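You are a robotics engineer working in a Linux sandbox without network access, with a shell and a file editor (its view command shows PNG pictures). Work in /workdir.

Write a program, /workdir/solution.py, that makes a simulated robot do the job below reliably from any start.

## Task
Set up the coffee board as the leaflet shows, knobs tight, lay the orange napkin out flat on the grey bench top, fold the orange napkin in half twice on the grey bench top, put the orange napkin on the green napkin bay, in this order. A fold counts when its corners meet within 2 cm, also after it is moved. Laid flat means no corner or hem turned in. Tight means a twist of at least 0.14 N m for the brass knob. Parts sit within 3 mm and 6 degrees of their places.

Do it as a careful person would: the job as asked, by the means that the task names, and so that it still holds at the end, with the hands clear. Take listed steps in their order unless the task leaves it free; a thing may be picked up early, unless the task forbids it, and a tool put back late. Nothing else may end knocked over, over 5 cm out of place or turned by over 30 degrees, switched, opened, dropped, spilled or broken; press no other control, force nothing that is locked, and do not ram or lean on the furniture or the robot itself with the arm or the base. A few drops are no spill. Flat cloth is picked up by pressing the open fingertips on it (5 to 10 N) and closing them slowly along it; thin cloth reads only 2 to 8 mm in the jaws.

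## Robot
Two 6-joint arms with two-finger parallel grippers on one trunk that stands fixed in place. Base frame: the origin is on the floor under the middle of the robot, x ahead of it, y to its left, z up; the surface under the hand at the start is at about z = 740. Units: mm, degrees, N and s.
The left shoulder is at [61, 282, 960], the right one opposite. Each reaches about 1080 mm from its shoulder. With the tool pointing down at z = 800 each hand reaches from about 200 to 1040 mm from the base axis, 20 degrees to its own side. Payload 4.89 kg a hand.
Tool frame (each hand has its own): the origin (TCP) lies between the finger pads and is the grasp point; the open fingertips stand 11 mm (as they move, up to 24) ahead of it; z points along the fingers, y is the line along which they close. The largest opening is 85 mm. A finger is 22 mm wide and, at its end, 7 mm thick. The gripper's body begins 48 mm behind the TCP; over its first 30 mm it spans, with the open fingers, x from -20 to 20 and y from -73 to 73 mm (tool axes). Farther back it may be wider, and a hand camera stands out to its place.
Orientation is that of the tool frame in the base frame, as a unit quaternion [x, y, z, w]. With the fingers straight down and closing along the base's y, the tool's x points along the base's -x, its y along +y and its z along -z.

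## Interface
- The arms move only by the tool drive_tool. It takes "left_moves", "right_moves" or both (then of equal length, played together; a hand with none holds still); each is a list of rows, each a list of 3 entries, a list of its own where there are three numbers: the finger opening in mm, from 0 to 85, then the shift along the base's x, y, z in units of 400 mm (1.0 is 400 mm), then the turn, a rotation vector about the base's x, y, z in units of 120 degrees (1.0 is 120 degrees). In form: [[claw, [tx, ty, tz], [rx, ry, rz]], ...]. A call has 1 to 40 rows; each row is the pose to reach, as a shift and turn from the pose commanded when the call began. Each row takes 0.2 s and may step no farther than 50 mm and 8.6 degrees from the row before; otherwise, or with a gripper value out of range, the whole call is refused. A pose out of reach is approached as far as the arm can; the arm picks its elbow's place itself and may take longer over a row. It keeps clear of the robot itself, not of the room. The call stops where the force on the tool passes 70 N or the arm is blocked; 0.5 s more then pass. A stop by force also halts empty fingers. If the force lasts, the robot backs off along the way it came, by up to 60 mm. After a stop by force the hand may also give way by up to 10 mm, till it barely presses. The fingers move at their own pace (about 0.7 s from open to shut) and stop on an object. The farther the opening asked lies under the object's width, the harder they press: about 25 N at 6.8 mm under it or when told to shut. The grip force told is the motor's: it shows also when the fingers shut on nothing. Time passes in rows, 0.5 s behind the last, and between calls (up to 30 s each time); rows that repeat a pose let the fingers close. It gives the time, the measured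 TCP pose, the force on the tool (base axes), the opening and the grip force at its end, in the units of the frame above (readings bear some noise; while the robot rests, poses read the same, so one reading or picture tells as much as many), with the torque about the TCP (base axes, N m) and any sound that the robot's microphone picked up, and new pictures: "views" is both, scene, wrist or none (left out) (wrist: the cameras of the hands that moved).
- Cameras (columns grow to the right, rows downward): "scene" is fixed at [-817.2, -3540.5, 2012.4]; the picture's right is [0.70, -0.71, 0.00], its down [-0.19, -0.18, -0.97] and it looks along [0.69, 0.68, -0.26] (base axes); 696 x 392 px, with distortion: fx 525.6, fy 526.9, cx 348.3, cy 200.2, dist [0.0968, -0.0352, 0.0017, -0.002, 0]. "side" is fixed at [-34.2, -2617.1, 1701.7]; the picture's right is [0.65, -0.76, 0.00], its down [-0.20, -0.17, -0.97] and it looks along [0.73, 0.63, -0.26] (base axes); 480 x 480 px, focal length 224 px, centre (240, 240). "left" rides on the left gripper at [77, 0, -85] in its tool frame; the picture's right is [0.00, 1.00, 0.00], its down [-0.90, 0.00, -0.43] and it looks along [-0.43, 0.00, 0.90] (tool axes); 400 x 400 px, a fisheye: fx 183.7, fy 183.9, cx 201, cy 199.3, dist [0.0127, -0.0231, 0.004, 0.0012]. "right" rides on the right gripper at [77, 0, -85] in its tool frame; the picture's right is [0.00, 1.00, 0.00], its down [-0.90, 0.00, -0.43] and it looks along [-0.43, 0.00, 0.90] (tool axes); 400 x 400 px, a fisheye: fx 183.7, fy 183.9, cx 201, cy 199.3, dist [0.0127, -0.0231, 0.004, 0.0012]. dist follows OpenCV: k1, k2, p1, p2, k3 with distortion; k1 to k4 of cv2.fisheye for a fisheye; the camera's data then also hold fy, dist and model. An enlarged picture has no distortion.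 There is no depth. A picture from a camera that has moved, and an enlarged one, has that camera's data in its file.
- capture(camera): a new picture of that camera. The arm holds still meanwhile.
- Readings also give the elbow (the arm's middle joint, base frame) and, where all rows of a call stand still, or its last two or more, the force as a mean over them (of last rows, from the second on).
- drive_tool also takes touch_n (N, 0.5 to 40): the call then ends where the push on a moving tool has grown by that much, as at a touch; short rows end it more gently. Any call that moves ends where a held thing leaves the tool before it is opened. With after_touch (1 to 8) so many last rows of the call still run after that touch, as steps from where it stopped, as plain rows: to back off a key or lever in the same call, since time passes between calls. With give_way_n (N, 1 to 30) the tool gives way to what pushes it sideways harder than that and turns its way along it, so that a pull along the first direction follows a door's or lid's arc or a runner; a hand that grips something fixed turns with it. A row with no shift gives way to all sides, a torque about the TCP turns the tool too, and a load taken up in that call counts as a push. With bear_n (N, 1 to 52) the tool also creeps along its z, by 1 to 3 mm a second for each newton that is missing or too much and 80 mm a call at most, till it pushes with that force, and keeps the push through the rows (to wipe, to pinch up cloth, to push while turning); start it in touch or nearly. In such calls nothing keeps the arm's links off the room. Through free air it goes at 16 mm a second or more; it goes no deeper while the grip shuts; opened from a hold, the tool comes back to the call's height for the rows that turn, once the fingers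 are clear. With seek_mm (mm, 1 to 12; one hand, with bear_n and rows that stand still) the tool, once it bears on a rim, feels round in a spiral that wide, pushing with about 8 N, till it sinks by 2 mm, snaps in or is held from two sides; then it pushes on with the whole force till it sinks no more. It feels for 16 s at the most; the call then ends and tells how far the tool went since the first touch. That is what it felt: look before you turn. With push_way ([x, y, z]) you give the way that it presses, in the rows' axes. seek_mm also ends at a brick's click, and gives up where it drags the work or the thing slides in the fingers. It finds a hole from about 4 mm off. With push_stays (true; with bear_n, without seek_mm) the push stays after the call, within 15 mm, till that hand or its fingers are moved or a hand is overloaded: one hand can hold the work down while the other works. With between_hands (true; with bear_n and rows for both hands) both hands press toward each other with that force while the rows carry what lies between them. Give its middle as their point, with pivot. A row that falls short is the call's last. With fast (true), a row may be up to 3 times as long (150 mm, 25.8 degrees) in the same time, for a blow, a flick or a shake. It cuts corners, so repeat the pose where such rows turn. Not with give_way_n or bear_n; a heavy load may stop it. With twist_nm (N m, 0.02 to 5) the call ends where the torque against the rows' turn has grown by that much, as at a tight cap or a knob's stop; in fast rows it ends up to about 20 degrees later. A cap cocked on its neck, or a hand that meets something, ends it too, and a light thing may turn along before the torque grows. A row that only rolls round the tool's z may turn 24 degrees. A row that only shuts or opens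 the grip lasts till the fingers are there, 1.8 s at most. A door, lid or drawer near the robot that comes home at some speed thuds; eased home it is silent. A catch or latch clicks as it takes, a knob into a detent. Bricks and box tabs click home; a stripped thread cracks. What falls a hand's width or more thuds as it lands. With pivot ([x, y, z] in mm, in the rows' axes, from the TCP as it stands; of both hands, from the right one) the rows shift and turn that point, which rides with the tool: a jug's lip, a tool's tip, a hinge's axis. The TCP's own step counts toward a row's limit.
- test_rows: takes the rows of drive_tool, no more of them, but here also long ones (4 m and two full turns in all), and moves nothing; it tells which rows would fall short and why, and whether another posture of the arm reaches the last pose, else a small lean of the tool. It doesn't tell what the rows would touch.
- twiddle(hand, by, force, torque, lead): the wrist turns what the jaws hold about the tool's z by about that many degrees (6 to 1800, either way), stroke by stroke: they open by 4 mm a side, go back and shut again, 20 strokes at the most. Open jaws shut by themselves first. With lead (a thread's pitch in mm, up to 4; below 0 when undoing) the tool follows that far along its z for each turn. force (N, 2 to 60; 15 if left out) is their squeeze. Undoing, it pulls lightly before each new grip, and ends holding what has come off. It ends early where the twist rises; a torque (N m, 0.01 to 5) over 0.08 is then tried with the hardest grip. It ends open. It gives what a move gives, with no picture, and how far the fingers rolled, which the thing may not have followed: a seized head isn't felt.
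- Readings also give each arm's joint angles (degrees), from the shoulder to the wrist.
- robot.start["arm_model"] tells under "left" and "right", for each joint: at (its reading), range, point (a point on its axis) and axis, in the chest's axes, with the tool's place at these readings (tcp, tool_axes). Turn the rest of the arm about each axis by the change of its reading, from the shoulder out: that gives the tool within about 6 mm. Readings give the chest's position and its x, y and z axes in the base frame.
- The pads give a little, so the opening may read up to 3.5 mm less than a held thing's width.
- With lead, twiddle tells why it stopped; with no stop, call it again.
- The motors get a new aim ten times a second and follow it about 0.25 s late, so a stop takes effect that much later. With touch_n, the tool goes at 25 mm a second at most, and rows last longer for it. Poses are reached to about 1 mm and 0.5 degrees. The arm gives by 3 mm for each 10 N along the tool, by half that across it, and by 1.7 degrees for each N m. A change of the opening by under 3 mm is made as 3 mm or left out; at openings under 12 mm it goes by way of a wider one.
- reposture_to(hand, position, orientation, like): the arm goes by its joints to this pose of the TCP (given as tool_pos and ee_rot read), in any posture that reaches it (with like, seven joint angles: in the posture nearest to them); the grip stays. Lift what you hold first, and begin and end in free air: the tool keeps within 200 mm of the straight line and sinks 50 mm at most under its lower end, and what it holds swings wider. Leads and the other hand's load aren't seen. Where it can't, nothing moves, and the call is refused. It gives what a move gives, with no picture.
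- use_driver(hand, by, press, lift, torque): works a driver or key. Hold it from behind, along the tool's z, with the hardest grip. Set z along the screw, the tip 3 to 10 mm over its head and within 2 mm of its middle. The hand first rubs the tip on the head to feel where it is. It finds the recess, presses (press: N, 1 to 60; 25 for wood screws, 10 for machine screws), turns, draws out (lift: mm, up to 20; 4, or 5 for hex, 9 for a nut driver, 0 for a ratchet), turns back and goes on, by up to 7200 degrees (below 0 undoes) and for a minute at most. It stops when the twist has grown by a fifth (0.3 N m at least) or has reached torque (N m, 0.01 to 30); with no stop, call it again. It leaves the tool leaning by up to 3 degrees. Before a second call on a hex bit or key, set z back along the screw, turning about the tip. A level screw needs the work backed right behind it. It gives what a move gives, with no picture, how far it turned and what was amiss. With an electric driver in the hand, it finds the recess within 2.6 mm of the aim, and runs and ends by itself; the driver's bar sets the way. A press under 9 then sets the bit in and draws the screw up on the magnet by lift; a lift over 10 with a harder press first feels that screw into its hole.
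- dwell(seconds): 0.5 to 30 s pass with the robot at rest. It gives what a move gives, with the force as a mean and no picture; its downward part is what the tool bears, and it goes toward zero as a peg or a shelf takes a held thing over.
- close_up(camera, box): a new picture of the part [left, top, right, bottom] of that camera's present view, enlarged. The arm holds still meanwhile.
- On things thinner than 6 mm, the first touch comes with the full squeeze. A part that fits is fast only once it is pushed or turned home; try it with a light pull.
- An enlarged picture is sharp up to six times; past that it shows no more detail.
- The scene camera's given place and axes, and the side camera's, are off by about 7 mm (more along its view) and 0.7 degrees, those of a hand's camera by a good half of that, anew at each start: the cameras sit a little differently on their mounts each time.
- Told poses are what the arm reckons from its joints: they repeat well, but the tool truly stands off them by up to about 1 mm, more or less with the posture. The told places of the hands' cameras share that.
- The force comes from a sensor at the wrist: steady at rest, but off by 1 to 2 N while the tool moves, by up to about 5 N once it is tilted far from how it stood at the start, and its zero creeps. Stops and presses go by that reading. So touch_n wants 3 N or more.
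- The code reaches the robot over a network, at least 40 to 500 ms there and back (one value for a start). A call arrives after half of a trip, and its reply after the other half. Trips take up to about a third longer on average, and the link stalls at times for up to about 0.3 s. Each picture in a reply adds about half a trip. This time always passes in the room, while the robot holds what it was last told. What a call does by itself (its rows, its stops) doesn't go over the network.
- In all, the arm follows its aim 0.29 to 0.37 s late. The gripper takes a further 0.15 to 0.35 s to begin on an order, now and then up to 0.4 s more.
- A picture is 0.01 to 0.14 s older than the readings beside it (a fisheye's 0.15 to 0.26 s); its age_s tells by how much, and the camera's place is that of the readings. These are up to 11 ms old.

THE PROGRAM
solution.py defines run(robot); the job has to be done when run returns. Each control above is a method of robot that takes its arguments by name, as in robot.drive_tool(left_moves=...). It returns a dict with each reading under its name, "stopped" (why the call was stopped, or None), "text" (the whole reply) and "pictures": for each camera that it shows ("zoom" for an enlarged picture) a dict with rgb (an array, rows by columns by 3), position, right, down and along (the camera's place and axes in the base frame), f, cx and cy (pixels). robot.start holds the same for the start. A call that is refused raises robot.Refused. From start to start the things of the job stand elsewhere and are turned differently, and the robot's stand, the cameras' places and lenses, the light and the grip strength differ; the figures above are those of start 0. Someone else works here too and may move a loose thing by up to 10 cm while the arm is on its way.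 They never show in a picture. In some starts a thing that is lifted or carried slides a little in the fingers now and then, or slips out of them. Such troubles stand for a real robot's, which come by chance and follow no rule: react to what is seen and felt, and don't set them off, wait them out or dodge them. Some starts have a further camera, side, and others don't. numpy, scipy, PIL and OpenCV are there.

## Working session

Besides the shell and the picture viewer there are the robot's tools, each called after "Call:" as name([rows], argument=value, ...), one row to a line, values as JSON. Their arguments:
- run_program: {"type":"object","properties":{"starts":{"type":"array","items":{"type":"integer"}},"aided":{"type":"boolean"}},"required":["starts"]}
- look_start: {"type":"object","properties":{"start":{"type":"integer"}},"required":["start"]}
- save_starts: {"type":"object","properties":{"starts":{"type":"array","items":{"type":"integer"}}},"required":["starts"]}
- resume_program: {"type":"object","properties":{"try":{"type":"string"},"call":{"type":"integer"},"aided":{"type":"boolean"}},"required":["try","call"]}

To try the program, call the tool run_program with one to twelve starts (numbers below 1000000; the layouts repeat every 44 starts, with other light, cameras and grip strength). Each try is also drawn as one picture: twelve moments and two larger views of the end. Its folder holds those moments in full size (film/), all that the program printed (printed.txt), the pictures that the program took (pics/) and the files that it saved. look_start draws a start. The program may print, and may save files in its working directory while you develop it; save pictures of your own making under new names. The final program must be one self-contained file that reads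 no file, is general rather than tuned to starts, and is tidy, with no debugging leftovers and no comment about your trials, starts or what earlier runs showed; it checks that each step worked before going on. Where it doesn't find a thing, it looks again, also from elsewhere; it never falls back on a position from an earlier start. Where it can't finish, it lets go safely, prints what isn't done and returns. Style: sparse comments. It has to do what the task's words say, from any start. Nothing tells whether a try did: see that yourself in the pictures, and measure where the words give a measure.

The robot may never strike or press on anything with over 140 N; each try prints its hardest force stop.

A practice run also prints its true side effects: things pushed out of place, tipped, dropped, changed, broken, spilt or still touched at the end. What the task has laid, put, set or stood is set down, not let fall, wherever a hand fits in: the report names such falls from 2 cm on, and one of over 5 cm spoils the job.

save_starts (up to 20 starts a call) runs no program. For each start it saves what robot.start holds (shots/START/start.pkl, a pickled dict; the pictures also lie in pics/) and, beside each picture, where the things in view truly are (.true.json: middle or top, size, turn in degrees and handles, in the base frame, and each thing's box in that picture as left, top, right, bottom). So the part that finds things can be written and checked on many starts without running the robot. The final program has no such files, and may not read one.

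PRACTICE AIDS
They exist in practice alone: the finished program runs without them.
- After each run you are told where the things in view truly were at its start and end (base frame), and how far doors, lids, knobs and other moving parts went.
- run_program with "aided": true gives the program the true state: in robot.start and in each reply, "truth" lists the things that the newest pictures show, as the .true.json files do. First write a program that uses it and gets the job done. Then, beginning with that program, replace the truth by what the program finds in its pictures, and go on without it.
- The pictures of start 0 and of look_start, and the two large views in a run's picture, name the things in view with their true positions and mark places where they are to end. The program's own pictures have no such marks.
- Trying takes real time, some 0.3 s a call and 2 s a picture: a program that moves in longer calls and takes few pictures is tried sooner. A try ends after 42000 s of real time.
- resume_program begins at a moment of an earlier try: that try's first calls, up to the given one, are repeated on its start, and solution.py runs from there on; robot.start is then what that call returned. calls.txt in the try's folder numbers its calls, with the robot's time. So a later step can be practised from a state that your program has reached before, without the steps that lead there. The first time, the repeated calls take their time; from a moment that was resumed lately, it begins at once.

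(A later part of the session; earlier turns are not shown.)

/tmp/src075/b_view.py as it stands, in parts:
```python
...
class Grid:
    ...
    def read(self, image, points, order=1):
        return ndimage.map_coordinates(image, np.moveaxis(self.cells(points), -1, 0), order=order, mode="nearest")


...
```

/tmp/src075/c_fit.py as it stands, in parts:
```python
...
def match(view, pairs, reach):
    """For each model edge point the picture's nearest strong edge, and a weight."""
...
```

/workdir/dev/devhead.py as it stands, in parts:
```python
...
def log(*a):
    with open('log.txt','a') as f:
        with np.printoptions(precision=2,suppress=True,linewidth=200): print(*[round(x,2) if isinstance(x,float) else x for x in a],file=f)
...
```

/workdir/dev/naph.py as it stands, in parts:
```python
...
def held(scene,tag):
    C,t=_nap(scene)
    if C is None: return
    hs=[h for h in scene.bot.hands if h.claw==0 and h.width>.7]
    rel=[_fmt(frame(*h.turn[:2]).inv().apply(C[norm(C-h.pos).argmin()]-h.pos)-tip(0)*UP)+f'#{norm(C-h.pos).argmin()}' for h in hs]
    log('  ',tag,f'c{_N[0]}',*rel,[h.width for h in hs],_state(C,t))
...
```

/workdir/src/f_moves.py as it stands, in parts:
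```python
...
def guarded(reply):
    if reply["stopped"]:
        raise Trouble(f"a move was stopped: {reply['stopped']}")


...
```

```bash
cd /workdir && cat dev/lib.py dev/devhead.py dev/naph.py dev/final.py dev/ed.py dev/shim.py; ls runs | tail -50 | tr '\n' ' '; df -h . | tail -1; nproc
```

```text
import sys,glob,pickle,json,os
exec(''.join(open(f).read() for f in sorted(glob.glob('/workdir/src/*.py'))))
def trace(*a): pass
def keep(*a): pass
def versus(*a): return ''
def log(*a): print(*a)
np.set_printoptions(precision=2,suppress=True,linewidth=200)
class FH:
    def __init__(s,name): s.name=name; s.white=None; s.mount=np.zeros(6); s.side=1 if name=='left' else -1
def views(d,pat='*'):
    H={n:FH(n) for n in('left','right')}; out=[]
    for f in sorted(glob.glob(f'{d}/v[0-9][0-9][0-9]_{pat}.pkl')):
        r=pickle.load(open(f,'rb')); h=H[r['hand']]; h.pos,h.rot,h.width=r['tool'][0],Rot.from_quat(r['tool'][1]),r['tool'][2]
        if 'mount' in r:
            h=FH(r['hand']); h.pos,h.rot,h.width=r['tool'][0],Rot.from_quat(r['tool'][1]),r['tool'][2]; h.mount=r['mount']; h.white=r['white']
        v=View(r['data'],h); v.call=r.get('call'); v.tag=r['tag']; v.file=f; v.extra=r.get('extra'); out.append(v)
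    return out
def bgr(v,s=1):
    im=np.clip(v.rgb,0,255).astype(np.uint8)[:,:,::-1].copy()
    return cv2.resize(im,None,fx=s,fy=s,interpolation=cv2.INTER_CUBIC) if s!=1 else im
sys.path.insert(0,'/workdir/dev')
from mg import montage
def show(ims,cols=4,out='/workdir/dev/m.png',rot=False,size=None): montage(ims,out,cols,rot,size)
def draw(v,items,s=2,text=None):
    im=bgr(v,s)
    for model,place in items:
        pairs=place.world(outline(model,place,v)); 
        if not len(pairs): continue
        px=v.project(pairs[:,0]); _,_,w,near=match(v,pairs,0.6)
        for p,ok in zip(px,(w>.3)&near):
            cv2.circle(im,tuple(np.round(((p+.5)*s-.5)*8).astype(int)),int(9+2*s),(0,255,0) if ok else (255,0,255),-1,cv2.LINE_AA,3)
    if text: cv2.putText(im,text,(3,18),0,.55,(255,255,255),3); cv2.putText(im,text,(3,18),0,.55,(0,0,0),1)
    return im
def measure(build,g0,items,slack,reaches=(1.5,1,.7,.5,.5),mount=False,gs=2.0):
    """joint fit of shape parameters; items: list of [place, views]"""
    keys=list(g0); g=np.array([g0[k] for k in keys],float); free=np.flatnonzero(slack)
    for reach in reaches:
        hands=list({id(v.hand):v.hand for _,vs in items for v in vs}.values()) if mount else []
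        n=len(g)+len(items)*len(free)+6*len(hands)
        H=np.zeros((n,n)); b=np.zeros(n); rows=[]
        M=build(**dict(zip(keys,g))); Ms=[build(**dict(zip(keys,g+1e-3*np.eye(len(g))[k]))) for k in range(len(g))]
        for i,(pl,vs) in enumerate(items):
            for v in vs:
                v.mounted(v.hand.mount); e=outline(M,pl,v); q,a,w,_=match(v,pl.world(e),reach)
                f=lambda pl,e:((v.project(pl.world(e[:,0]))-q)*a).sum(1)
                r=f(pl,e); J=np.zeros((len(r),n))
                for k,m in enumerate(Ms):
                    e2=outline(m,pl,v)
                    if len(e2)==len(e): J[:,k]=(f(pl,e2)-r)/1e-3
                for j,k in enumerate(free):
                    d=np.eye(6)[k]*.01; J[:,len(g)+i*len(free)+j]=(f(Place(pl.pos+d[:3],Rot.from_rotvec(d[3:],degrees=True)*pl.rot),e)-r)/.01
                if mount:
                    o=len(g)+len(items)*len(free)+6*[id(h) for h in hands].index(id(v.hand))
                    for k in range(6): v.mounted(v.hand.mount+np.eye(6)[k]*.01); J[:,o+k]=(f(pl,e)-r)/.01
                    v.mounted(v.hand.mount)
                rows.append((J,r,w,np.full(len(r),max(.5,.3*reach*v.focal[0]/norm(pl.pos-v.eye)))))
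        J,r,w,wd=[np.concatenate(x) for x in zip(*rows)]; st=np.zeros(n)
        pri=np.r_[np.full(len(g),gs),np.tile(np.array(slack)[free],len(items)),np.tile([3,3,3,.5,.5,.5],len(hands))]**-2.0
        for _ in range(6):
            W=w/(1+((r+J@st)/wd)**2)/(4*wd**2); st=-np.linalg.solve(J.T@(J*W[:,None])+np.diag(pri),J.T@(W*r))
        g+=st[:len(g)]
        for i,it in enumerate(items):
            d=np.zeros(6); d[free]=st[len(g)+i*len(free):len(g)+(i+1)*len(free)]; it[0]=Place(it[0].pos+d[:3],Rot.from_rotvec(d[3:],degrees=True)*it[0].rot)
        for j,h in enumerate(hands): o=len(g)+len(items)*len(free)+6*j; h.mount=h.mount+st[o:o+6]
    for _,vs in items:
        for v in vs: v.mounted(v.hand.mount)
    return dict(zip(keys,np.round(g,2).tolist()))
from ov import truth
def startviews(n):
    s=pickle.load(open(f'/workdir/shots/{n}/start.pkl','rb')); out=[]
    for k in('left','right'):
        h=FH(k); h.pos,h.rot,h.width=np.array(s[k+'_tool_pos']),Rot.from_quat(s[k+'_ee_rot']),85.
        out.append(View(s['pictures'][k],h))
    return out

KINDS={k.name.replace(' ','_'):k for k in COUNTS}
def checks(d,pat='*',sel=None,cols=6,size=320):
    ims=[]
    for v in views(d,pat):
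        k=KINDS.get(v.tag.replace('held_',''))
        if k is None or v.extra is None: continue
        pl=Place(v.extra[0],Rot.from_quat(v.extra[1])); s,c=support(k.edges,pl,v),colouring(k,pl,v)
        if sel and not sel(v,s,c): continue
        ims.append(draw(v,[(k.edges,pl)],1,f'{os.path.basename(v.file)[1:4]} {v.tag} {s:.2f} {c:.2f}'))
    return ims
# ---- dev only
import time as _time, pickle as _pickle
_T0=[None]
def log(*a):
    with open('log.txt','a') as f:
        with np.printoptions(precision=2,suppress=True,linewidth=200): print(*[round(x,2) if isinstance(x,float) else x for x in a],file=f)
_N=[0]
def why():
    import sys; return sys.exc_info()[1]
def trace(bot,name,args,reply):
    _N[0]+=1
    if _T0[0] is None: _T0[0]=_time.time()
    hs=[h for h in bot.hands if h.name+'_moves' in args or args.get('hand')==h.name or args.get('camera')==h.name]
    o={k:v for k,v in args.items() if not k.endswith('_moves')}
    extra=[l for l in reply['text'].split('\n') if not l.startswith(('time','left_','right_','chest','left joints','right joints'))]
    with open('trace.txt','a') as f:
        print(_N[0],f"t={bot.now['time']} rt={_time.time()-_T0[0]:.0f}",name,o,*[f"{h.name} {h.pos.tolist()} w={h.width} F={h.force.tolist()}" for h in hs if name!='close_up'],'STOP:'+str(reply['stopped']) if reply.get('stopped') else '',extra if name!='close_up' else '',file=f)
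def true(bot,name):
    t=bot.now.get('truth'); 
    if t is None: return []
    t=t['things'] if isinstance(t,dict) else t
    return [x for x in t if x['name']==name]
# ---- end dev
_K=[0]
def keep(tag,v,extra=None):
    _K[0]+=1
    with open(f'v{_K[0]:03d}_{tag}.pkl','wb') as f:
        _pickle.dump(dict(tag=tag,hand=v.hand.name,data=dict(v.data),tool=(v.tool[0],v.tool[1].as_quat(),v.tool[2]),extra=extra,mount=v.hand.mount,white=v.hand.white,call=_N[0]),f)
_NM={'coffee board':'board','coffee dripper':'dripper','mesh filter':'filter','enamel mug':'mug','sugar pot':'sugar pot','milk pot':'milk pot','small water glass':'glass','sugar pot lid':'lid','stand bridge':'bridge','stand post':'post','brass knob':'knob','post holder':'post holder','leaflet':'leaflet'}
def versus(bot,name,place):
    t=bot.now.get('truth')
    if t is None: return ''
    t=t['things'] if isinstance(t,dict) else t
    c=[x for x in t if _NM.get(x['name'])==name and 'centre' in x]
    if not c: return 'no truth'
    x=min(c,key=lambda x:norm(np.array(x['centre'])-place.pos)); p=at(x['centre'],x['foot_top_z'][0])
    if name=='mug': p=p-10.5*way(x['yaw']-90)
    return f"[err {np.round(place.pos-p,1).tolist()} yaw {wrap(place.yaw-x['yaw'],90 if name=='post' else 180):.1f} truetilt {x['tilt']}]"
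# ---- napkin dev helpers
_S=[0]
def _nap(scene):
    t=true(scene.bot,'orange napkin')
    return (np.array(t[0]['own_corners'],float),t[0]) if t else (None,None)
def _fmt(A): return str(np.round(A).astype(int).tolist()).replace(' ','')
def sketch(scene,sheet,tag,marks=()):
    C,t=_nap(scene); v=sheet.views[-1]; r=max(110,sheet.size.max()/2+50) if tag!='far' else 200; g=Grid.around(sheet.place.pos,r,r/150)
    im=v.sample(v.project(g.points(sheet.level)))[:301,:301][::-1,::-1,::-1].astype(np.uint8).copy()
    px=lambda p:tuple(int(x) for x in 300-g.cells(p)[::-1])
    for p in sheet.outline[::3]: cv2.circle(im,px(p),0,(0,255,255),-1)
    for k,a in zip(*sheet.tips()): cv2.putText(im,str(int(a)),px(sheet.outline[k]),0,.4,(0,0,0))
    for p in marks: cv2.circle(im,px(p),5,(0,255,0),2)
    txt=f'{tag} sh {sheet.share:.2f} size {_fmt(sheet.size)} yaw {sheet.place.yaw:.0f} at {_fmt(sheet.place.pos[:2])} sq {_fmt(sheet.squareness())}'
    if C is not None:
        for i,p in enumerate(C):
            q=px(v.lift(v.project(p),sheet.level)); cv2.circle(im,q,2,(255,0,0),-1); cv2.putText(im,f'{i}:{int(p[2]-740)}',(q[0]-8,q[1]+13),0,.4,(255,0,0))
        txt+=f" | open {t['lies_open']} "+_state(C,t)
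    _S[0]+=1
    if tag not in('round','far'): log(f's{_S[0]} t{int(scene.bot.now["time"])} c{_N[0]}',txt)
    cv2.putText(im,f"{_S[0]} {tag} {t['lies_open'] if t else round(sheet.share,2)}",(2,16),0,.55,(0,0,0),2); cv2.imwrite(f's{_S[0]:02d}_{tag.split()[0]}.png',im)
    if tag not in('round','lined'):
        for w in sheet.views: keep('sheet_'+tag.split()[0],w,C)
def _state(C,t):
    d=norm(C[:,None]-C)
    if d.max()<70: return f'SPREAD {d.max():.0f} xy {norm((C[:,None]-C)[...,:2]).max():.0f} '+_fmt(C-at(C.mean(0),740))+_fmt(C.mean(0)[:2])+f" top {t['top_z']-740:.0f}"
    s=norm(C-np.roll(C,-1,0))
    for k in (0,1):
        if max(s[k],s[k+2])<70: return 'PAIRS '+' '.join(_fmt((lambda a,b:a-b if a[2]>b[2] else b-a)(C[i],C[(i+1)%4]))+f'={s[i]:.0f}' for i in sorted((k,k+2),key=lambda i:-C[i,1]))+f" top {t['top_z']-740:.0f}"
    return f'sides {_fmt(s)} diag {d[0,2]:.0f} {d[1,3]:.0f} z {_fmt(C[:,2]-740)}'
def held(scene,tag):
    C,t=_nap(scene)
    if C is None: return
    hs=[h for h in scene.bot.hands if h.claw==0 and h.width>.7]
    rel=[_fmt(frame(*h.turn[:2]).inv().apply(C[norm(C-h.pos).argmin()]-h.pos)-tip(0)*UP)+f'#{norm(C-h.pos).argmin()}' for h in hs]
    log('  ',tag,f'c{_N[0]}',*rel,[h.width for h in hs],_state(C,t))
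def judge(scene,tag,corners):
    C,t=_nap(scene)
    if C is not None: log('  ',tag,'x',_fmt(corners[:,0]-scene.front-4),'true-est',*[_fmt(C[norm(C-c)<max(25,norm(C-c).min()+.1)]-c) for c in corners])
class Capped(Exception): pass
_CAP=[1e9]; _trace0=trace
def trace(bot,name,args,reply):
    _trace0(bot,name,args,reply)
    if bot.now['time']>_CAP[0]: log('CAPPED'); raise Capped()
def board_done(sc):
    b=sc.bot; log('BOARD DONE',b.now['time'],f'c{_N[0]}'); _CAP[0]=b.now['time']+_NAPCAP
    log('STATE',repr(dict(things=[(t.kind.name,t.place.pos.round(2).tolist(),round(float(t.place.yaw),2)) for t in sc.things],fronts=[float(sc.front)],hands=[(h.mount.round(3).tolist(),h.white.tolist()) for h in b.hands])))
_NAPCAP=2600
def gaped(view,bearing,g):
    t=true(view.hand.bot,'orange napkin'); C=np.array(t[0]['own_corners'],float) if t else None
    keep('corner_out',view,C); log('   GAPE',bearing,round(float(g),1),_state(C,t[0]) if t else '')
import glob,re,ast,builtins
out=[]
for f in sorted(glob.glob('/workdir/src/*.py')):
    out.append('\n'.join(l for l in open(f).read().split('\n') if not l.rstrip().endswith('#dev')).strip('\n'))
s='\n\n\n'.join(out)+'\n'
t=ast.parse(s)
defined={n.id for n in ast.walk(t) if isinstance(n,ast.Name) and isinstance(n.ctx,ast.Store)}|{n.name for n in ast.walk(t) if isinstance(n,(ast.FunctionDef,ast.ClassDef,ast.ExceptHandler))}|{a.arg for a in ast.walk(t) if isinstance(a,ast.arg)}|{(a.asname or a.name) for a in ast.walk(t) if isinstance(a,ast.alias)}
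used={n.id for n in ast.walk(t) if isinstance(n,ast.Name) and isinstance(n.ctx,ast.Load)}|{n.attr for n in ast.walk(t) if isinstance(n,ast.Attribute)}
print('undefined',{n.id for n in ast.walk(t) if isinstance(n,ast.Name)}-defined-set(dir(builtins)))
print('unused',defined-used)
for fn in [n for n in ast.walk(t) if isinstance(n,ast.FunctionDef)]:
    st={n.id for n in ast.walk(fn) if isinstance(n,ast.Name) and isinstance(n.ctx,ast.Store)}|{n.name for n in ast.walk(fn) if isinstance(n,ast.ExceptHandler) and n.name}|{a.arg for a in fn.args.args}
    ld={n.id for n in ast.walk(fn) if isinstance(n,ast.Name) and isinstance(n.ctx,ast.Load)}
    if st-ld-{'_','self'}: print(' unused in',fn.name,st-ld-{'_','self'})
print(len(s.split('\n')),'lines; longest',max(map(len,s.split('\n'))))
open('/workdir/solution.py','w').write(s)
import os
def sub(f,a,b):
    f='/workdir/'+f if os.path.exists('/workdir/'+f) else '/workdir/src/'+f
    s=open(f).read(); assert s.count(a)==1,(f,a,s.count(a)); open(f,'w').write(s.replace(a,b))
ARM={'left': {'at': [11.33, 13.51, 0.0, 89.94, 103.45, 90.0, 11.36], 'range': [[-170.0, 170.0], [-95.0, 112.0], [0.0, 0.0], [2.0, 164.0], [-66.0, 273.0], [-170.0, 170.0], [-175.0, 175.0]], 'point': [[60.0, 420.0, 0.0], [32.9, 284.7, 0.0], [32.9, 284.7, 0.0], [155.9, 393.6, 413.2], [529.8, 318.7, 322.1], [504.8, 194.2, 322.1], [602.9, 174.6, 222.1]], 'axis': [[0.0, 0.0, -1.0], [0.1965, 0.9805, 0.0], [0.0, 0.0, 0.0], [0.1965, 0.9805, 0.0], [-0.1965, -0.9805, 0.0], [0.9805, -0.1965, 0.0001], [-0.0001, 0.0001, 1.0]], 'slides': [False, False, False, False, False, False, False], 'tcp': [602.9, 174.5, 80.1], 'tool_axes': [[-1.0, -0.0005, -0.0001], [-0.0005, 1.0, -0.0001], [0.0001, -0.0001, -1.0]]}, 'right': {'at': [-1.73, 16.61, 0.0, 86.59, 103.27, 89.95, -1.7], 'range':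 [[-170.0, 170.0], [-95.0, 112.0], [0.0, 0.0], [2.0, 164.0], [-66.0, 273.0], [-170.0, 170.0], [-175.0, 175.0]], 'point': [[60.0, -420.0, 0.0], [64.2, -282.1, 0.0], [64.2, -282.1, 0.0], [181.7, -416.7, 407.3], [563.1, -428.2, 317.7], [567.0, -301.2, 317.7], [667.1, -304.2, 217.9]], 'axis': [[0.0, 0.0, 1.0], [0.0301, 0.9995, 0.0], [0.0, 0.0, 0.0], [0.0301, 0.9995, 0.0], [-0.0301, -0.9995, 0.0], [-0.9995, 0.0301, -0.0013], [0.0013, 0.0008, -1.0]], 'slides': [False, False, False, False, False, False, False], 'tcp': [667.2, -304.1, 75.8], 'tool_axes': [[-1.0, 0.0005, -0.0013], [0.0005, 1.0, 0.0008], [0.0013, 0.0008, -1.0]]}}
class Shim:
    def __init__(s,robot):
        s.r=robot; st=dict(robot.start); pics={}
        for n in ('left','right'):
            rep=robot.capture(camera=n); st.update(rep); pics[n]=rep['pictures'][n]
        st['pictures']=pics; st.setdefault('arm_model',ARM); s.start=st
    def __getattr__(s,k): return getattr(s.r,k)
def resumed(robot):
    b=Bot(Shim(robot))
    for h in b.hands:
        h.claw=0.0 if h.width<9 else min(85.0,h.width); z=h.rot.apply(UP); h.turn[0]=heading(h.rot.apply([0,1,0]))-90
        h.turn[1]=round(np.degrees(np.arctan2(z@way(h.turn[0]),-z[2])))
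    return b
def restore(robot,state):
    b=resumed(robot); sc=Scene(b); K={k.name:k for k in COUNTS}
    sc.things=[Thing(K[n],Place(p,y)) for n,p,y in state['things']]; sc.fronts=state['fronts']
    for h,(m,w) in zip(b.hands,state['hands']): h.mount=np.array(m); h.white=np.array(w)
    return b,sc
072_start97 073_start104 073_start110 073_start115 073_start123 074_start113 074_start119 074_start120 074_start121 074_start123 074_start125 074_start126 074_start127 074_start128 074_start129 074_start131 074_start132 075_start113 075_start119 075_start120 075_start121 075_start123 075_start125 075_start126 075_start128 075_start129 075_start132 075_start133 075_start134 076_start135 076_start136 076_start137 076_start138 076_start139 076_start140 076_start141 076_start142 076_start143 076_start144 076_start145 076_start146 077_start139 077_start141 077_start145 077_start146 078_start146 079_start145 080_start113 081_start113 082_start113 /dev/vda        252G   18G   64G  22% /
2
```

```bash
cd /workdir && cat dev/d2.py dev/d4.py; ls runs/078_start146 runs/079_start145 | head -60; cat runs/078_start146/log.txt | head -20; grep -h "^ held" runs/07[5-7]*/log.txt runs/06[2-4]*/log.txt | awk '{print}' | grep -E "change \[ *[-0-9. ]+ +-(1[0-9]|[2-9][0-9]|[6-9])\.[0-9]* *\]" | cut -c1-190 | head -40
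```

```text
import traceback
import traceback
_INV={v:k for k,v in _NM.items()}
def drop(sc,thing,rng,tilt):
    kind=thing.kind; b=sc.bot
    opts=[(g[0],g[2],h) for h in b.hands for g in grips(sc,h,thing,thing.place,(0,15,30))]
    if not opts: return None
    _,turn,h=min(opts,key=lambda o:o[0]); park(sc,h.other)
    if not take(sc,h,thing,turn): return None
    start=h.pos.copy(); goal=sc.one(BOARD).place.world([90,0,0]); d=unit(at(goal-start,0))
    top=within_reach(h,start+rng.uniform(35,90)*UP+25*d*(start[0]>850),(turn[0],tilt or turn[1])); run_=rng.choice([0,20,40])
    h.go((top,(turn[0],tilt or turn[1])),(None,))
    w=min(85,kind.width+7)
    h.go((top+d*run_*.3,None,w),(top+d*run_*.6,),(top+d*run_*1.2,),(top+d*run_*1.8,),(top+d*run_*2.4,))
    h.go((None,None,85)); b.call('dwell',seconds=2)
    return h,at(start+d*run_,BENCH)
def truth_near(b,kind,p):
    c=true(b,_INV[kind.name]); return min(c,key=lambda x:norm(np.array(x['centre'])-p)) if c else None
def run(robot):
    b=Bot(robot); sc=Scene(b); rng=np.random.default_rng(int(abs(b.left.pos).sum()*10)+1)
    survey(sc); log('SURVEYED',_N[0])
    log('STATE',repr(dict(things=[(t.kind.name,t.place.pos.round(2).tolist(),round(float(t.place.yaw),2)) for t in sc.things],fronts=[float(sc.front)],hands=[(h.mount.round(3).tolist(),h.white.tolist()) for h in b.hands])),_N[0])
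    order=[t for t in sc.things if t.kind in (KNOB,MUG,FILTER,DRIPPER,SUGAR,MILK,GLASS)]+sc.all(POST)[:1]
    for thing in [order[k] for k in rng.permutation(len(order))][:5]:
        kind=thing.kind
        try:
            r=drop(sc,thing,rng,rng.choice([0,40,45]))
            if r is None: continue
            h,p=r; log('DROP',kind.name,_N[0],b.now['time']); thing.place=Place(p); refind(sc,thing)
            if kind is POST:
                install(sc,thing,Place(at(SOCKETS[0],8)),19); log('RESULT post installed'); continue
            for k in range(7):
                if thing.kind is kind and thing.place.lean<12: break
                plan=righting(sc,thing,sc.one(BOARD).place)
                if plan is None: make_room(sc,thing); continue
                taking,putting,h,rest=plan
                log('route',kind.name,h.name,np.array(taking),np.array(putting),rest.pos,round(rest.lean))
                try:
                    park(sc,h.other)
                    if take(sc,h,thing,taking): set_down(sc,h,thing,rest,putting[0])
                except Trouble as t:
                    log(' trouble',t); make_safe(sc,h,thing)
            look_over(sc,h,thing.place.pos,z=1000); picture(h); x=truth_near(b,kind,thing.place.pos)
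            log('RESULT',kind.name,k,thing.place.pos,x and (x['centre'],x['tilt']),b.now['time'])
        except Exception as e:
            log('RESULT EXC',kind.name,traceback.format_exc()[-400:] if not isinstance(e,(Lost,Trouble)) else repr(e))
            for h in b.hands: h.go((at(h.pos,max(h.pos[2],950)),None,85))
import traceback
_hover,_install=hover,install; _done=set(); _R=[None]
class Enough(Exception): pass
def hover(scene,hand,thing,goal,yaw,height):
    rng=_R[0]
    if id(thing) not in _done and goal.pos[2]>BENCH+4 and thing.kind is BRIDGE:
        _done.add(id(thing))
        pos,turn=aim(thing,goal,yaw); off=np.array([rng.choice([-1,1,1])*rng.uniform(5,22),rng.uniform(-15,15),0])
        travel(scene,hand,pos+height*UP+off,turn,load=thing); c=hand.claw
        hand.grip(min(85,hand.width+8)); hand.grip(c); log('DROP',thing.kind.name,off,_N[0],hand.bot.now['time'])
        raise Trouble('probe')
    _hover(scene,hand,thing,goal,yaw,height)
def install(scene,thing,*a):
    _install(scene,thing,*a); log('RESULT',thing.kind.name,scene.bot.now['time'])
    if thing.kind is BRIDGE: raise Enough()
def run(robot):
    b=Bot(robot); sc=Scene(b); _R[0]=np.random.default_rng(int(abs(b.left.pos).sum()*10)+1); _CAP[0]=800
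    try:
        survey(sc); set_up_board(sc)
    except Exception as e: log('RESULT EXC',traceback.format_exc()[-700:] if not isinstance(e,(Lost,Trouble,Capped,Enough)) else repr(e))
runs/078_start146:
calls.txt
film
film.png
log.txt
pics
printed.txt
solution.py
trace.txt

runs/079_start145:
calls.txt
film
film.png
log.txt
pics
printed.txt
solution.py
trace.txt
left [754.9 291.7 900.7] (np.float64(2.1692057989465803), np.float64(30.128792946223317), np.float64(0.03420643146616835)) 13.9 [-0.1 -0.4  0.2]
   {'name': 'stand post', 'centre': [761.0, 292.0, 838.0], 'size': [14.0, 14.0, 130.0], 'yaw': 2.0, 'tilt': 4, 'foot_top_z': [772.0, 903.0]}
right [ 430.3 -469.8 1010.3] (np.float64(-116.6223469374925), np.float64(0.25623396045215885), np.float64(-116.50775541666349)) 85.3 [-0.2 -0.3 -0.1]
 held post 14.0 change [ 0.36 -0.68 -6.48] [0.03 0.05 0.  ] 0.68 [err [0.1, -0.7, -6.7] yaw -0.5 truetilt 0]
 held post 14.1 change [ -0.53   0.22 -11.99] [0.13 0.36 0.04] 0.86 [err [-1.0, 0.3, -1.3] yaw -0.1 truetilt 2]
 held post 14.1 change [  0.37  -0.3  -11.6 ] [0.05 0.02 0.01] 0.89 [err [0.9, 0.4, -1.5] yaw 0.1 truetilt 2]
 held knob 20.9 change [ -0.02  -0.49 -14.65] [0.13 0.02 0.02] 0.36 [err [0.4, -9.7, -0.1] yaw -83.6 truetilt 89]
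 held post 14.0 change [ -3.77   1.09 -19.39] [0.72 1.53 0.  ] 0.83 [err [-0.9, 0.1, 0.4] yaw -0.5 truetilt 2]
 held lid 13.2 change [ 0.27  0.05 -6.25] [-0.17 -0.07 -0.  ] 0.94 [err [0.2, -0.2, 0.1] yaw -44.4 truetilt 0]
 held lid 13.2 change [ 0.43 -0.15 -6.6 ] [-0.67 -0.23  0.  ] 0.93 [err [0.4, -0.6, -0.5] yaw -44.4 truetilt 0]
 held knob 21.4 change [-0.66  0.39 -6.21] [-0.12 -0.29 -0.05] 0.94 [err [-0.3, -0.0, -6.3] yaw -89.8 truetilt 2]
 held post 13.9 change [ -1.68   0.34 -12.75] [0.26 1.02 0.06] 0.87 [err [-1.6, 0.2, 0.2] yaw 0.0 truetilt 1]
 held bridge 68.1 change [ 0.18  0.48 -6.02] [-0.1  -0.22 -0.  ] 0.82 [err [-0.3, -0.6, -1.0] yaw -0.2 truetilt 0]
```

```bash
cd /workdir && grep -H "^ held" runs/07[2-7]*/log.txt runs/06[2-5]*/log.txt runs/05[89]*/log.txt > /tmp/held.txt; python3 - <<'E'
import re,collections,numpy as np
D=collections.defaultdict(list)
for l in open('/tmp/held.txt'):
    m=re.match(r'runs/(\S+)/log.txt: held (.+?) ([\d.]+) change \[(.*?)\] \[(.*?)\] ([\d.]+) \[err \[(.*?)\] yaw (\S+) truetilt (\d+)',l)
    if m:
        ch=np.array(m[4].split(),float); err=np.array(m[7].split(','),float)
        if int(m[9])<12: D[m[2]].append((m[1],ch[2],float(m[6]),err,int(m[9])))
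for k,v in D.items():
    bad=[x for x in v if abs(x[3][2])>2.5]
    print(k,len(v),'bad',len(bad),'slid>4',sum(x[1]-x[3][2]<-4 for x in v),'sup p5',np.percentile([x[2] for x in v],[2,10,50]).round(2))
    print('   ',[(x[0][:3]+'_'+x[0][9:],round(x[1]),x[2],x[3][2]) for x in bad][:14])
E
grep -H -A1 "^ trouble" runs/07[4-7]*/log.txt runs/06[2-4]*/log.txt runs/05[89]*/log.txt | grep "trouble" | grep -v "napkin" | cut -c1-260 | sed "s/'size.*'tilt'/ tilt/; s/runs.//; s/.log.txt//; s/a move was stopped: //" | cut -c1-200 | head -50
```

```text
post 227 bad 7 slid>4 6 sup p5 [0.72 0.78 0.86]
    [('073_110', 3, 0.78, np.float64(2.7)), ('074_120', 9, 0.73, np.float64(9.0)), ('075_120', -6, 0.68, np.float64(-6.7)), ('062_87', 2, 0.83, np.float64(2.6)), ('064_106', 2, 0.78, np.float64(2.7)), ('064_99', 3, 0.78, np.float64(2.7)), ('058_18', 3, 0.83, np.float64(3.4))]
mug 105 bad 0 slid>4 2 sup p5 [0.77 0.8  0.84]
    []
bridge 100 bad 0 slid>4 1 sup p5 [0.68 0.72 0.77]
    []
knob 283 bad 5 slid>4 2 sup p5 [0.65 0.69 0.78]
    [('074_120', -4, 0.87, np.float64(-3.4)), ('074_125', -12, 0.63, np.float64(-13.8)), ('075_120', -6, 0.87, np.float64(-4.5)), ('062_75', -6, 0.94, np.float64(-6.3)), ('062_80', -3, 0.7, np.float64(-2.7))]
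dripper 80 bad 0 slid>4 0 sup p5 [0.81 0.85 0.92]
    []
filter 81 bad 1 slid>4 0 sup p5 [0.62 0.7  0.78]
    [('063_90', -2, 0.79, np.float64(-2.6))]
sugar pot 82 bad 0 slid>4 1 sup p5 [0.76 0.77 0.8 ]
    []
milk pot 85 bad 0 slid>4 0 sup p5 [0.72 0.74 0.8 ]
    []
glass 88 bad 0 slid>4 0 sup p5 [0.83 0.85 0.89]
    []
lid 383 bad 35 slid>4 16 sup p5 [0.72 0.77 0.84]
    [('074_126', 0, 0.82, np.float64(4.1)), ('074_128', -4, 0.81, np.float64(-2.7)), ('074_128', 0, 0.77, np.float64(3.3)), ('075_128', 0, 0.84, np.float64(3.2)), ('075_134', -3, 0.84, np.float64(-2.7)), ('063_78', 1, 0.83, np.float64(4.5)), ('063_78', 0, 0.88, np.float64(3.5)), ('063_78', 0, 0.84, np.float64(3.4)), ('063_91', 0, 0.9, np.float64(2.8)), ('065_109', -4, 0.85, np.float64(-3.0)), ('065_109', -1, 0.84, np.float64(3.2)), ('065_109', 0, 0.87, np.float64(4.1)), ('065_109', 1, 0.64, np.float64(3.5)), ('065_109', 1, 0.75, np.float64(5.3))]
post holder 8 bad 0 slid>4 0 sup p5 [0.88 0.89 0.94]
    []
074_start113: trouble stopped in row 7 (right hand): the held thing left the tool; the commanded pose is now the measured one 59.2 [ 532.6 -301.2  822.7] [{'name': 'stand bridge', 'centre': [611.0, -3
074_start113: trouble stopped in row 11 (right hand): the held thing left the tool; the commanded pose is now the measured one
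074_start113: trouble stopped in row 8 (right hand): the held thing left the tool; the commanded pose is now the measured one
074_start113: trouble stopped in row 8 (right hand): the held thing left the tool; the commanded pose is now the measured one
074_start113: trouble stopped in row 7 (right hand): the held thing left the tool; the commanded pose is now the measured one
074_start113: trouble stopped in row 9 (right hand): the held thing left the tool; the commanded pose is now the measured one
074_start113: trouble stopped in row 8 (right hand): the held thing left the tool; the commanded pose is now the measured one
074_start113: trouble stopped in row 8 (right hand): the held thing left the tool; the commanded pose is now the measured one
074_start113: trouble stopped in row 7 (right hand): the held thing left the tool; the commanded pose is now the measured one
074_start113: trouble stopped in row 12 (right hand): the held thing left the tool; the commanded pose is now the measured one
074_start113: trouble stopped in row 9 (right hand): the held thing left the tool; the commanded pose is now the measured one
074_start113: trouble stopped in row 8 (right hand): the held thing left the tool; the commanded pose is now the measured one
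074_start113: trouble stopped in row 9 (right hand): the held thing left the tool; the commanded pose is now the measured one
074_start113: trouble stopped in row 15 (right hand): the held thing left the tool; the commanded pose is now the measured one
074_start113: trouble stopped in row 7 (right hand): the held thing left the tool; the commanded pose is now the measured one
074_start113: trouble stopped in row 7 (right hand): the held thing left the tool; the commanded pose is now the measured one
074_start113: trouble stopped in row 11 (right hand): the held thing left the tool; the commanded pose is now the measured one
074_start113: trouble stopped in row 11 (right hand): the held thing left the tool; the commanded pose is now the measured one
074_start113: trouble stopped in row 8 (right hand): the held thing left the tool; the commanded pose is now the measured one
074_start113: trouble stopped in row 9 (right hand): the held thing left the tool; the commanded pose is now the measured one
074_start113: trouble stopped in row 9 (right hand): the held thing left the tool; the commanded pose is now the measured one
074_start113: trouble stopped in row 7 (right hand): the held thing left the tool; the commanded pose is now the measured one
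074_start113: trouble stopped in row 10 (right hand): the held thing left the tool; the commanded pose is now the measured one
074_start113: trouble stopped in row 8 (right hand): the held thing left the tool; the commanded pose is now the measured one
074_start113: trouble stopped in row 9 (right hand): the held thing left the tool; the commanded pose is now the measured one
074_start113: trouble stopped in row 7 (right hand): the held thing left the tool; the commanded pose is now the measured one
074_start119: trouble stopped in row 11 (right hand): the held thing left the tool; the commanded pose is now the measured one
074_start120: trouble stopped in row 12 (right hand): the held thing left the tool; the commanded pose is now the measured one 14.0 [749.   23.6 935.9] [{'name': 'brass knob', 'centre': [721.0, -131.0
074_start120: trouble stopped in row 10 (right hand): the held thing left the tool; the commanded pose is now the measured one
074_start121: trouble stopped in row 9 (right hand): the held thing left the tool; the commanded pose is now the measured one
074_start123: trouble stopped in row 8 (right hand): the held thing left the tool; the commanded pose is now the measured one
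074_start123: trouble stopped in row 8 (right hand): the held thing left the tool; the commanded pose is now the measured one
074_start123: trouble stopped in row 7 (right hand): the held thing left the tool; the commanded pose is now the measured one
074_start123: trouble stopped in row 7 (right hand): the held thing left the tool; the commanded pose is now the measured one
074_start126: trouble stopped in row 9 (right hand): the held thing left the tool; the commanded pose is now the measured one
074_start126: trouble stopped in row 11 (right hand): the held thing left the tool; the commanded pose is now the measured one
074_start126: trouble stopped in row 9 (right hand): the held thing left the tool; the commanded pose is now the measured one
074_start128: trouble stopped in row 19 (right hand): the held thing left the tool; the commanded pose is now the measured one
074_start128: trouble stopped in row 12 (right hand): the held thing left the tool; the commanded pose is now the measured one
074_start128: trouble stopped in row 9 (right hand): the held thing left the tool; the commanded pose is now the measured one
074_start129: trouble stopped in row 8 (right hand): the held thing left the tool; the commanded pose is now the measured one
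074_start129: trouble stopped in row 9 (right hand): the held thing left the tool; the commanded pose is now the measured one
074_start129: trouble stopped in row 9 (right hand): the held thing left the tool; the commanded pose is now the measured one
074_start129: trouble stopped in row 9 (right hand): the held thing left the tool; the commanded pose is now the measured one
074_start132: trouble stopped in row 9 (right hand): the held thing left the tool; the commanded pose is now the measured one
074_start132: trouble stopped in row 9 (right hand): the held thing left the tool; the commanded pose is now the measured one
074_start132: trouble stopped in row 13 (right hand): the held thing left the tool; the commanded pose is now the measured one
074_start132: trouble stopped in row 8 (right hand): the held thing left the tool; the commanded pose is now the measured one
074_start132: trouble stopped in row 9 (right hand): the held thing left the tool; the commanded pose is now the measured one
074_start132: trouble stopped in row 10 (right hand): the held thing left the tool; the commanded pose is now the measured one
```

```bash
cd /workdir && cat > dev/sl.py <<'E'
import re,glob,sys
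for f in sorted(sum([glob.glob(f'/workdir/runs/{r}_*/log.txt') for r in sys.argv[1:]],[])):
    L=open(f).read().split('\n'); out=[]
    for l in L:
        if l.startswith('BOARD DONE') or l.startswith('DONE set_up'): out.append('OK '+l.split()[2][:6]); break
        m=re.match(r" trouble (.*?) ([\d.]+) \[([-\d. ]+)\] \[",l)
        if m: out.append(('SLIP' if 'left the' in m[1] or 'slipped' in m[1] else 'TR:'+m[1][:60])+'@'+','.join(str(round(float(x))) for x in m[3].split()))
        m=re.match(r" found (.*?) \[([-\d. ]+)\] (\d+)",l)
        if m: out.append(f"{m[1]}@"+','.join(str(round(float(x))) for x in m[2].split())+f"/{m[3]}")
        if l.startswith(('TROUBLE','CRASH','make room')): out.append(l[:70])
    if len(out)>1 or not out or not out[0].startswith('OK'): print(f.split('/')[-2].replace('start',''),' | '.join(out))
E
python3 dev/sl.py 058 059 062 063 064 074 075 077 | cut -c1-330
```

```text
058_8 SLIP@698,-78,928 | SLIP@610,278,851 | TROUBLE Lost('the sugar pot is not to be found upright on the bench')
059_22 SLIP@618,407,855 | OK 999.5
059_26 SLIP@532,452,954 | TROUBLE Lost('the mug is not to be found upright on the bench')
059_32 SLIP@771,-56,796 | SLIP@663,-338,925 | TROUBLE Lost('the knob could not be put in its place')
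059_63 TROUBLE Lost('the filter is not to be found upright on the bench')
062_26 SLIP@712,77,933 | knob@614,-47,747/172 | dripper@470,212,771/0 | OK 1107.6
062_42 knob@734,-291,748/4 | OK 1179.8
062_72 SLIP@771,1,797 | SLIP@527,266,957 | TROUBLE Lost('the dripper is not to be found on the bench')
062_73 glass@551,158,771/0 | OK 878.1
062_75 knob@836,-94,748/4 | SLIP@757,110,932 | knob@732,-57,750/92 | SLIP@500,316,832 | OK 1170.9
062_80 knob@591,-193,748/5 | OK 1020.9
062_83 SLIP@756,392,902 | post@1144,-35,733/90 | TROUBLE Lost('neither hand can get at the post')
062_85 SLIP@762,272,934 | knob@790,196,748/173 | OK 1052.5
062_87 SLIP@581,451,852 | sugar pot@535,588,763/89 | OK 976.6
063_75 SLIP@746,17,929 | TROUBLE Lost('the knob is not to be found on the bench')
063_83 SLIP@756,335,930 | CRASH                                                                 
063_87 SLIP@515,480,826 | SLIP@779,60,786 | SLIP@767,214,938 | knob@810,161,748/178 | knob@735,-139,750/92 | SLIP@735,-156,795 | knob@724,-138,750/92 | OK 1097.8
063_90 knob@846,-56,748/4 | OK 1124.0
063_93 SLIP@762,164,936 | knob@758,18,747/4 | SLIP@828,19,928 | knob@790,37,748/5 | OK 1035.0
064_100 filter@539,316,762/0 | OK 1209.4
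064_101 TROUBLE Trouble('the left camera could not be checked against the boar
064_103 knob@642,-162,747/3 | OK 996.3
064_104 SLIP@764,252,929 | TROUBLE Lost('the bridge is not to be found on the bench')
064_106 mug@498,466,770/0 | OK 1067.5
064_98 filter@545,349,761/56 | OK 1063.4
064_99 SLIP@742,-298,832 | bridge@772,-298,745/0 | OK 943.1
074_113 SLIP@533,-301,823 | bridge@612,-306,745/0 | OK 864.3
074_120 SLIP@749,24,936 | knob@722,-131,750/91 | OK 1103.4
074_123 knob@780,-256,748/5 | OK 1012.8
074_131 mug@550,526,770/0 | knob@647,-128,748/5 | OK 954.2
074_132 mug@583,568,770/0 | OK 923.0
075_113 SLIP@579,-171,917 | bridge@558,-226,745/0 | filter@519,414,761/57 | OK 1001.7
075_120 SLIP@881,-140,926 | knob@862,-119,750/88 | OK 1132.5
075_121 mug@553,447,770/0 | OK 933.5
075_123 SLIP@747,180,917 | post@767,45,756/90 | make room bridge | TROUBLE Lost('the bridge could not be moved') 
075_125 dripper@535,317,771/0 | OK 1038.9
075_128 mug@555,630,770/0 | OK 1090.1
075_133 SLIP@592,-300,787 | SLIP@652,-240,812 | knob@650,-239,748/3 | OK 991.5
075_134 knob@816,-188,748/6 | OK 1011.0
077_139 SLIP@762,414,906 | post@804,410,762/88 | TROUBLE Lost('neither hand can get at the post') 
077_141 SLIP@569,242,831 | OK 961.0
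077_145 mug@622,588,770/0 | SLIP@707,325,954 | mug@639,486,769/89 | SLIP@659,121,866 | milk pot@519,74,761/90 | milk pot@519,71,760/89 | CRASH capped
077_146 SLIP@730,-180,808 | knob@746,-184,748/3 | SLIP@753,70,933 | knob@658,71,748/177 | TROUBLE Lost('the knob is not to be found on the bench') 
```

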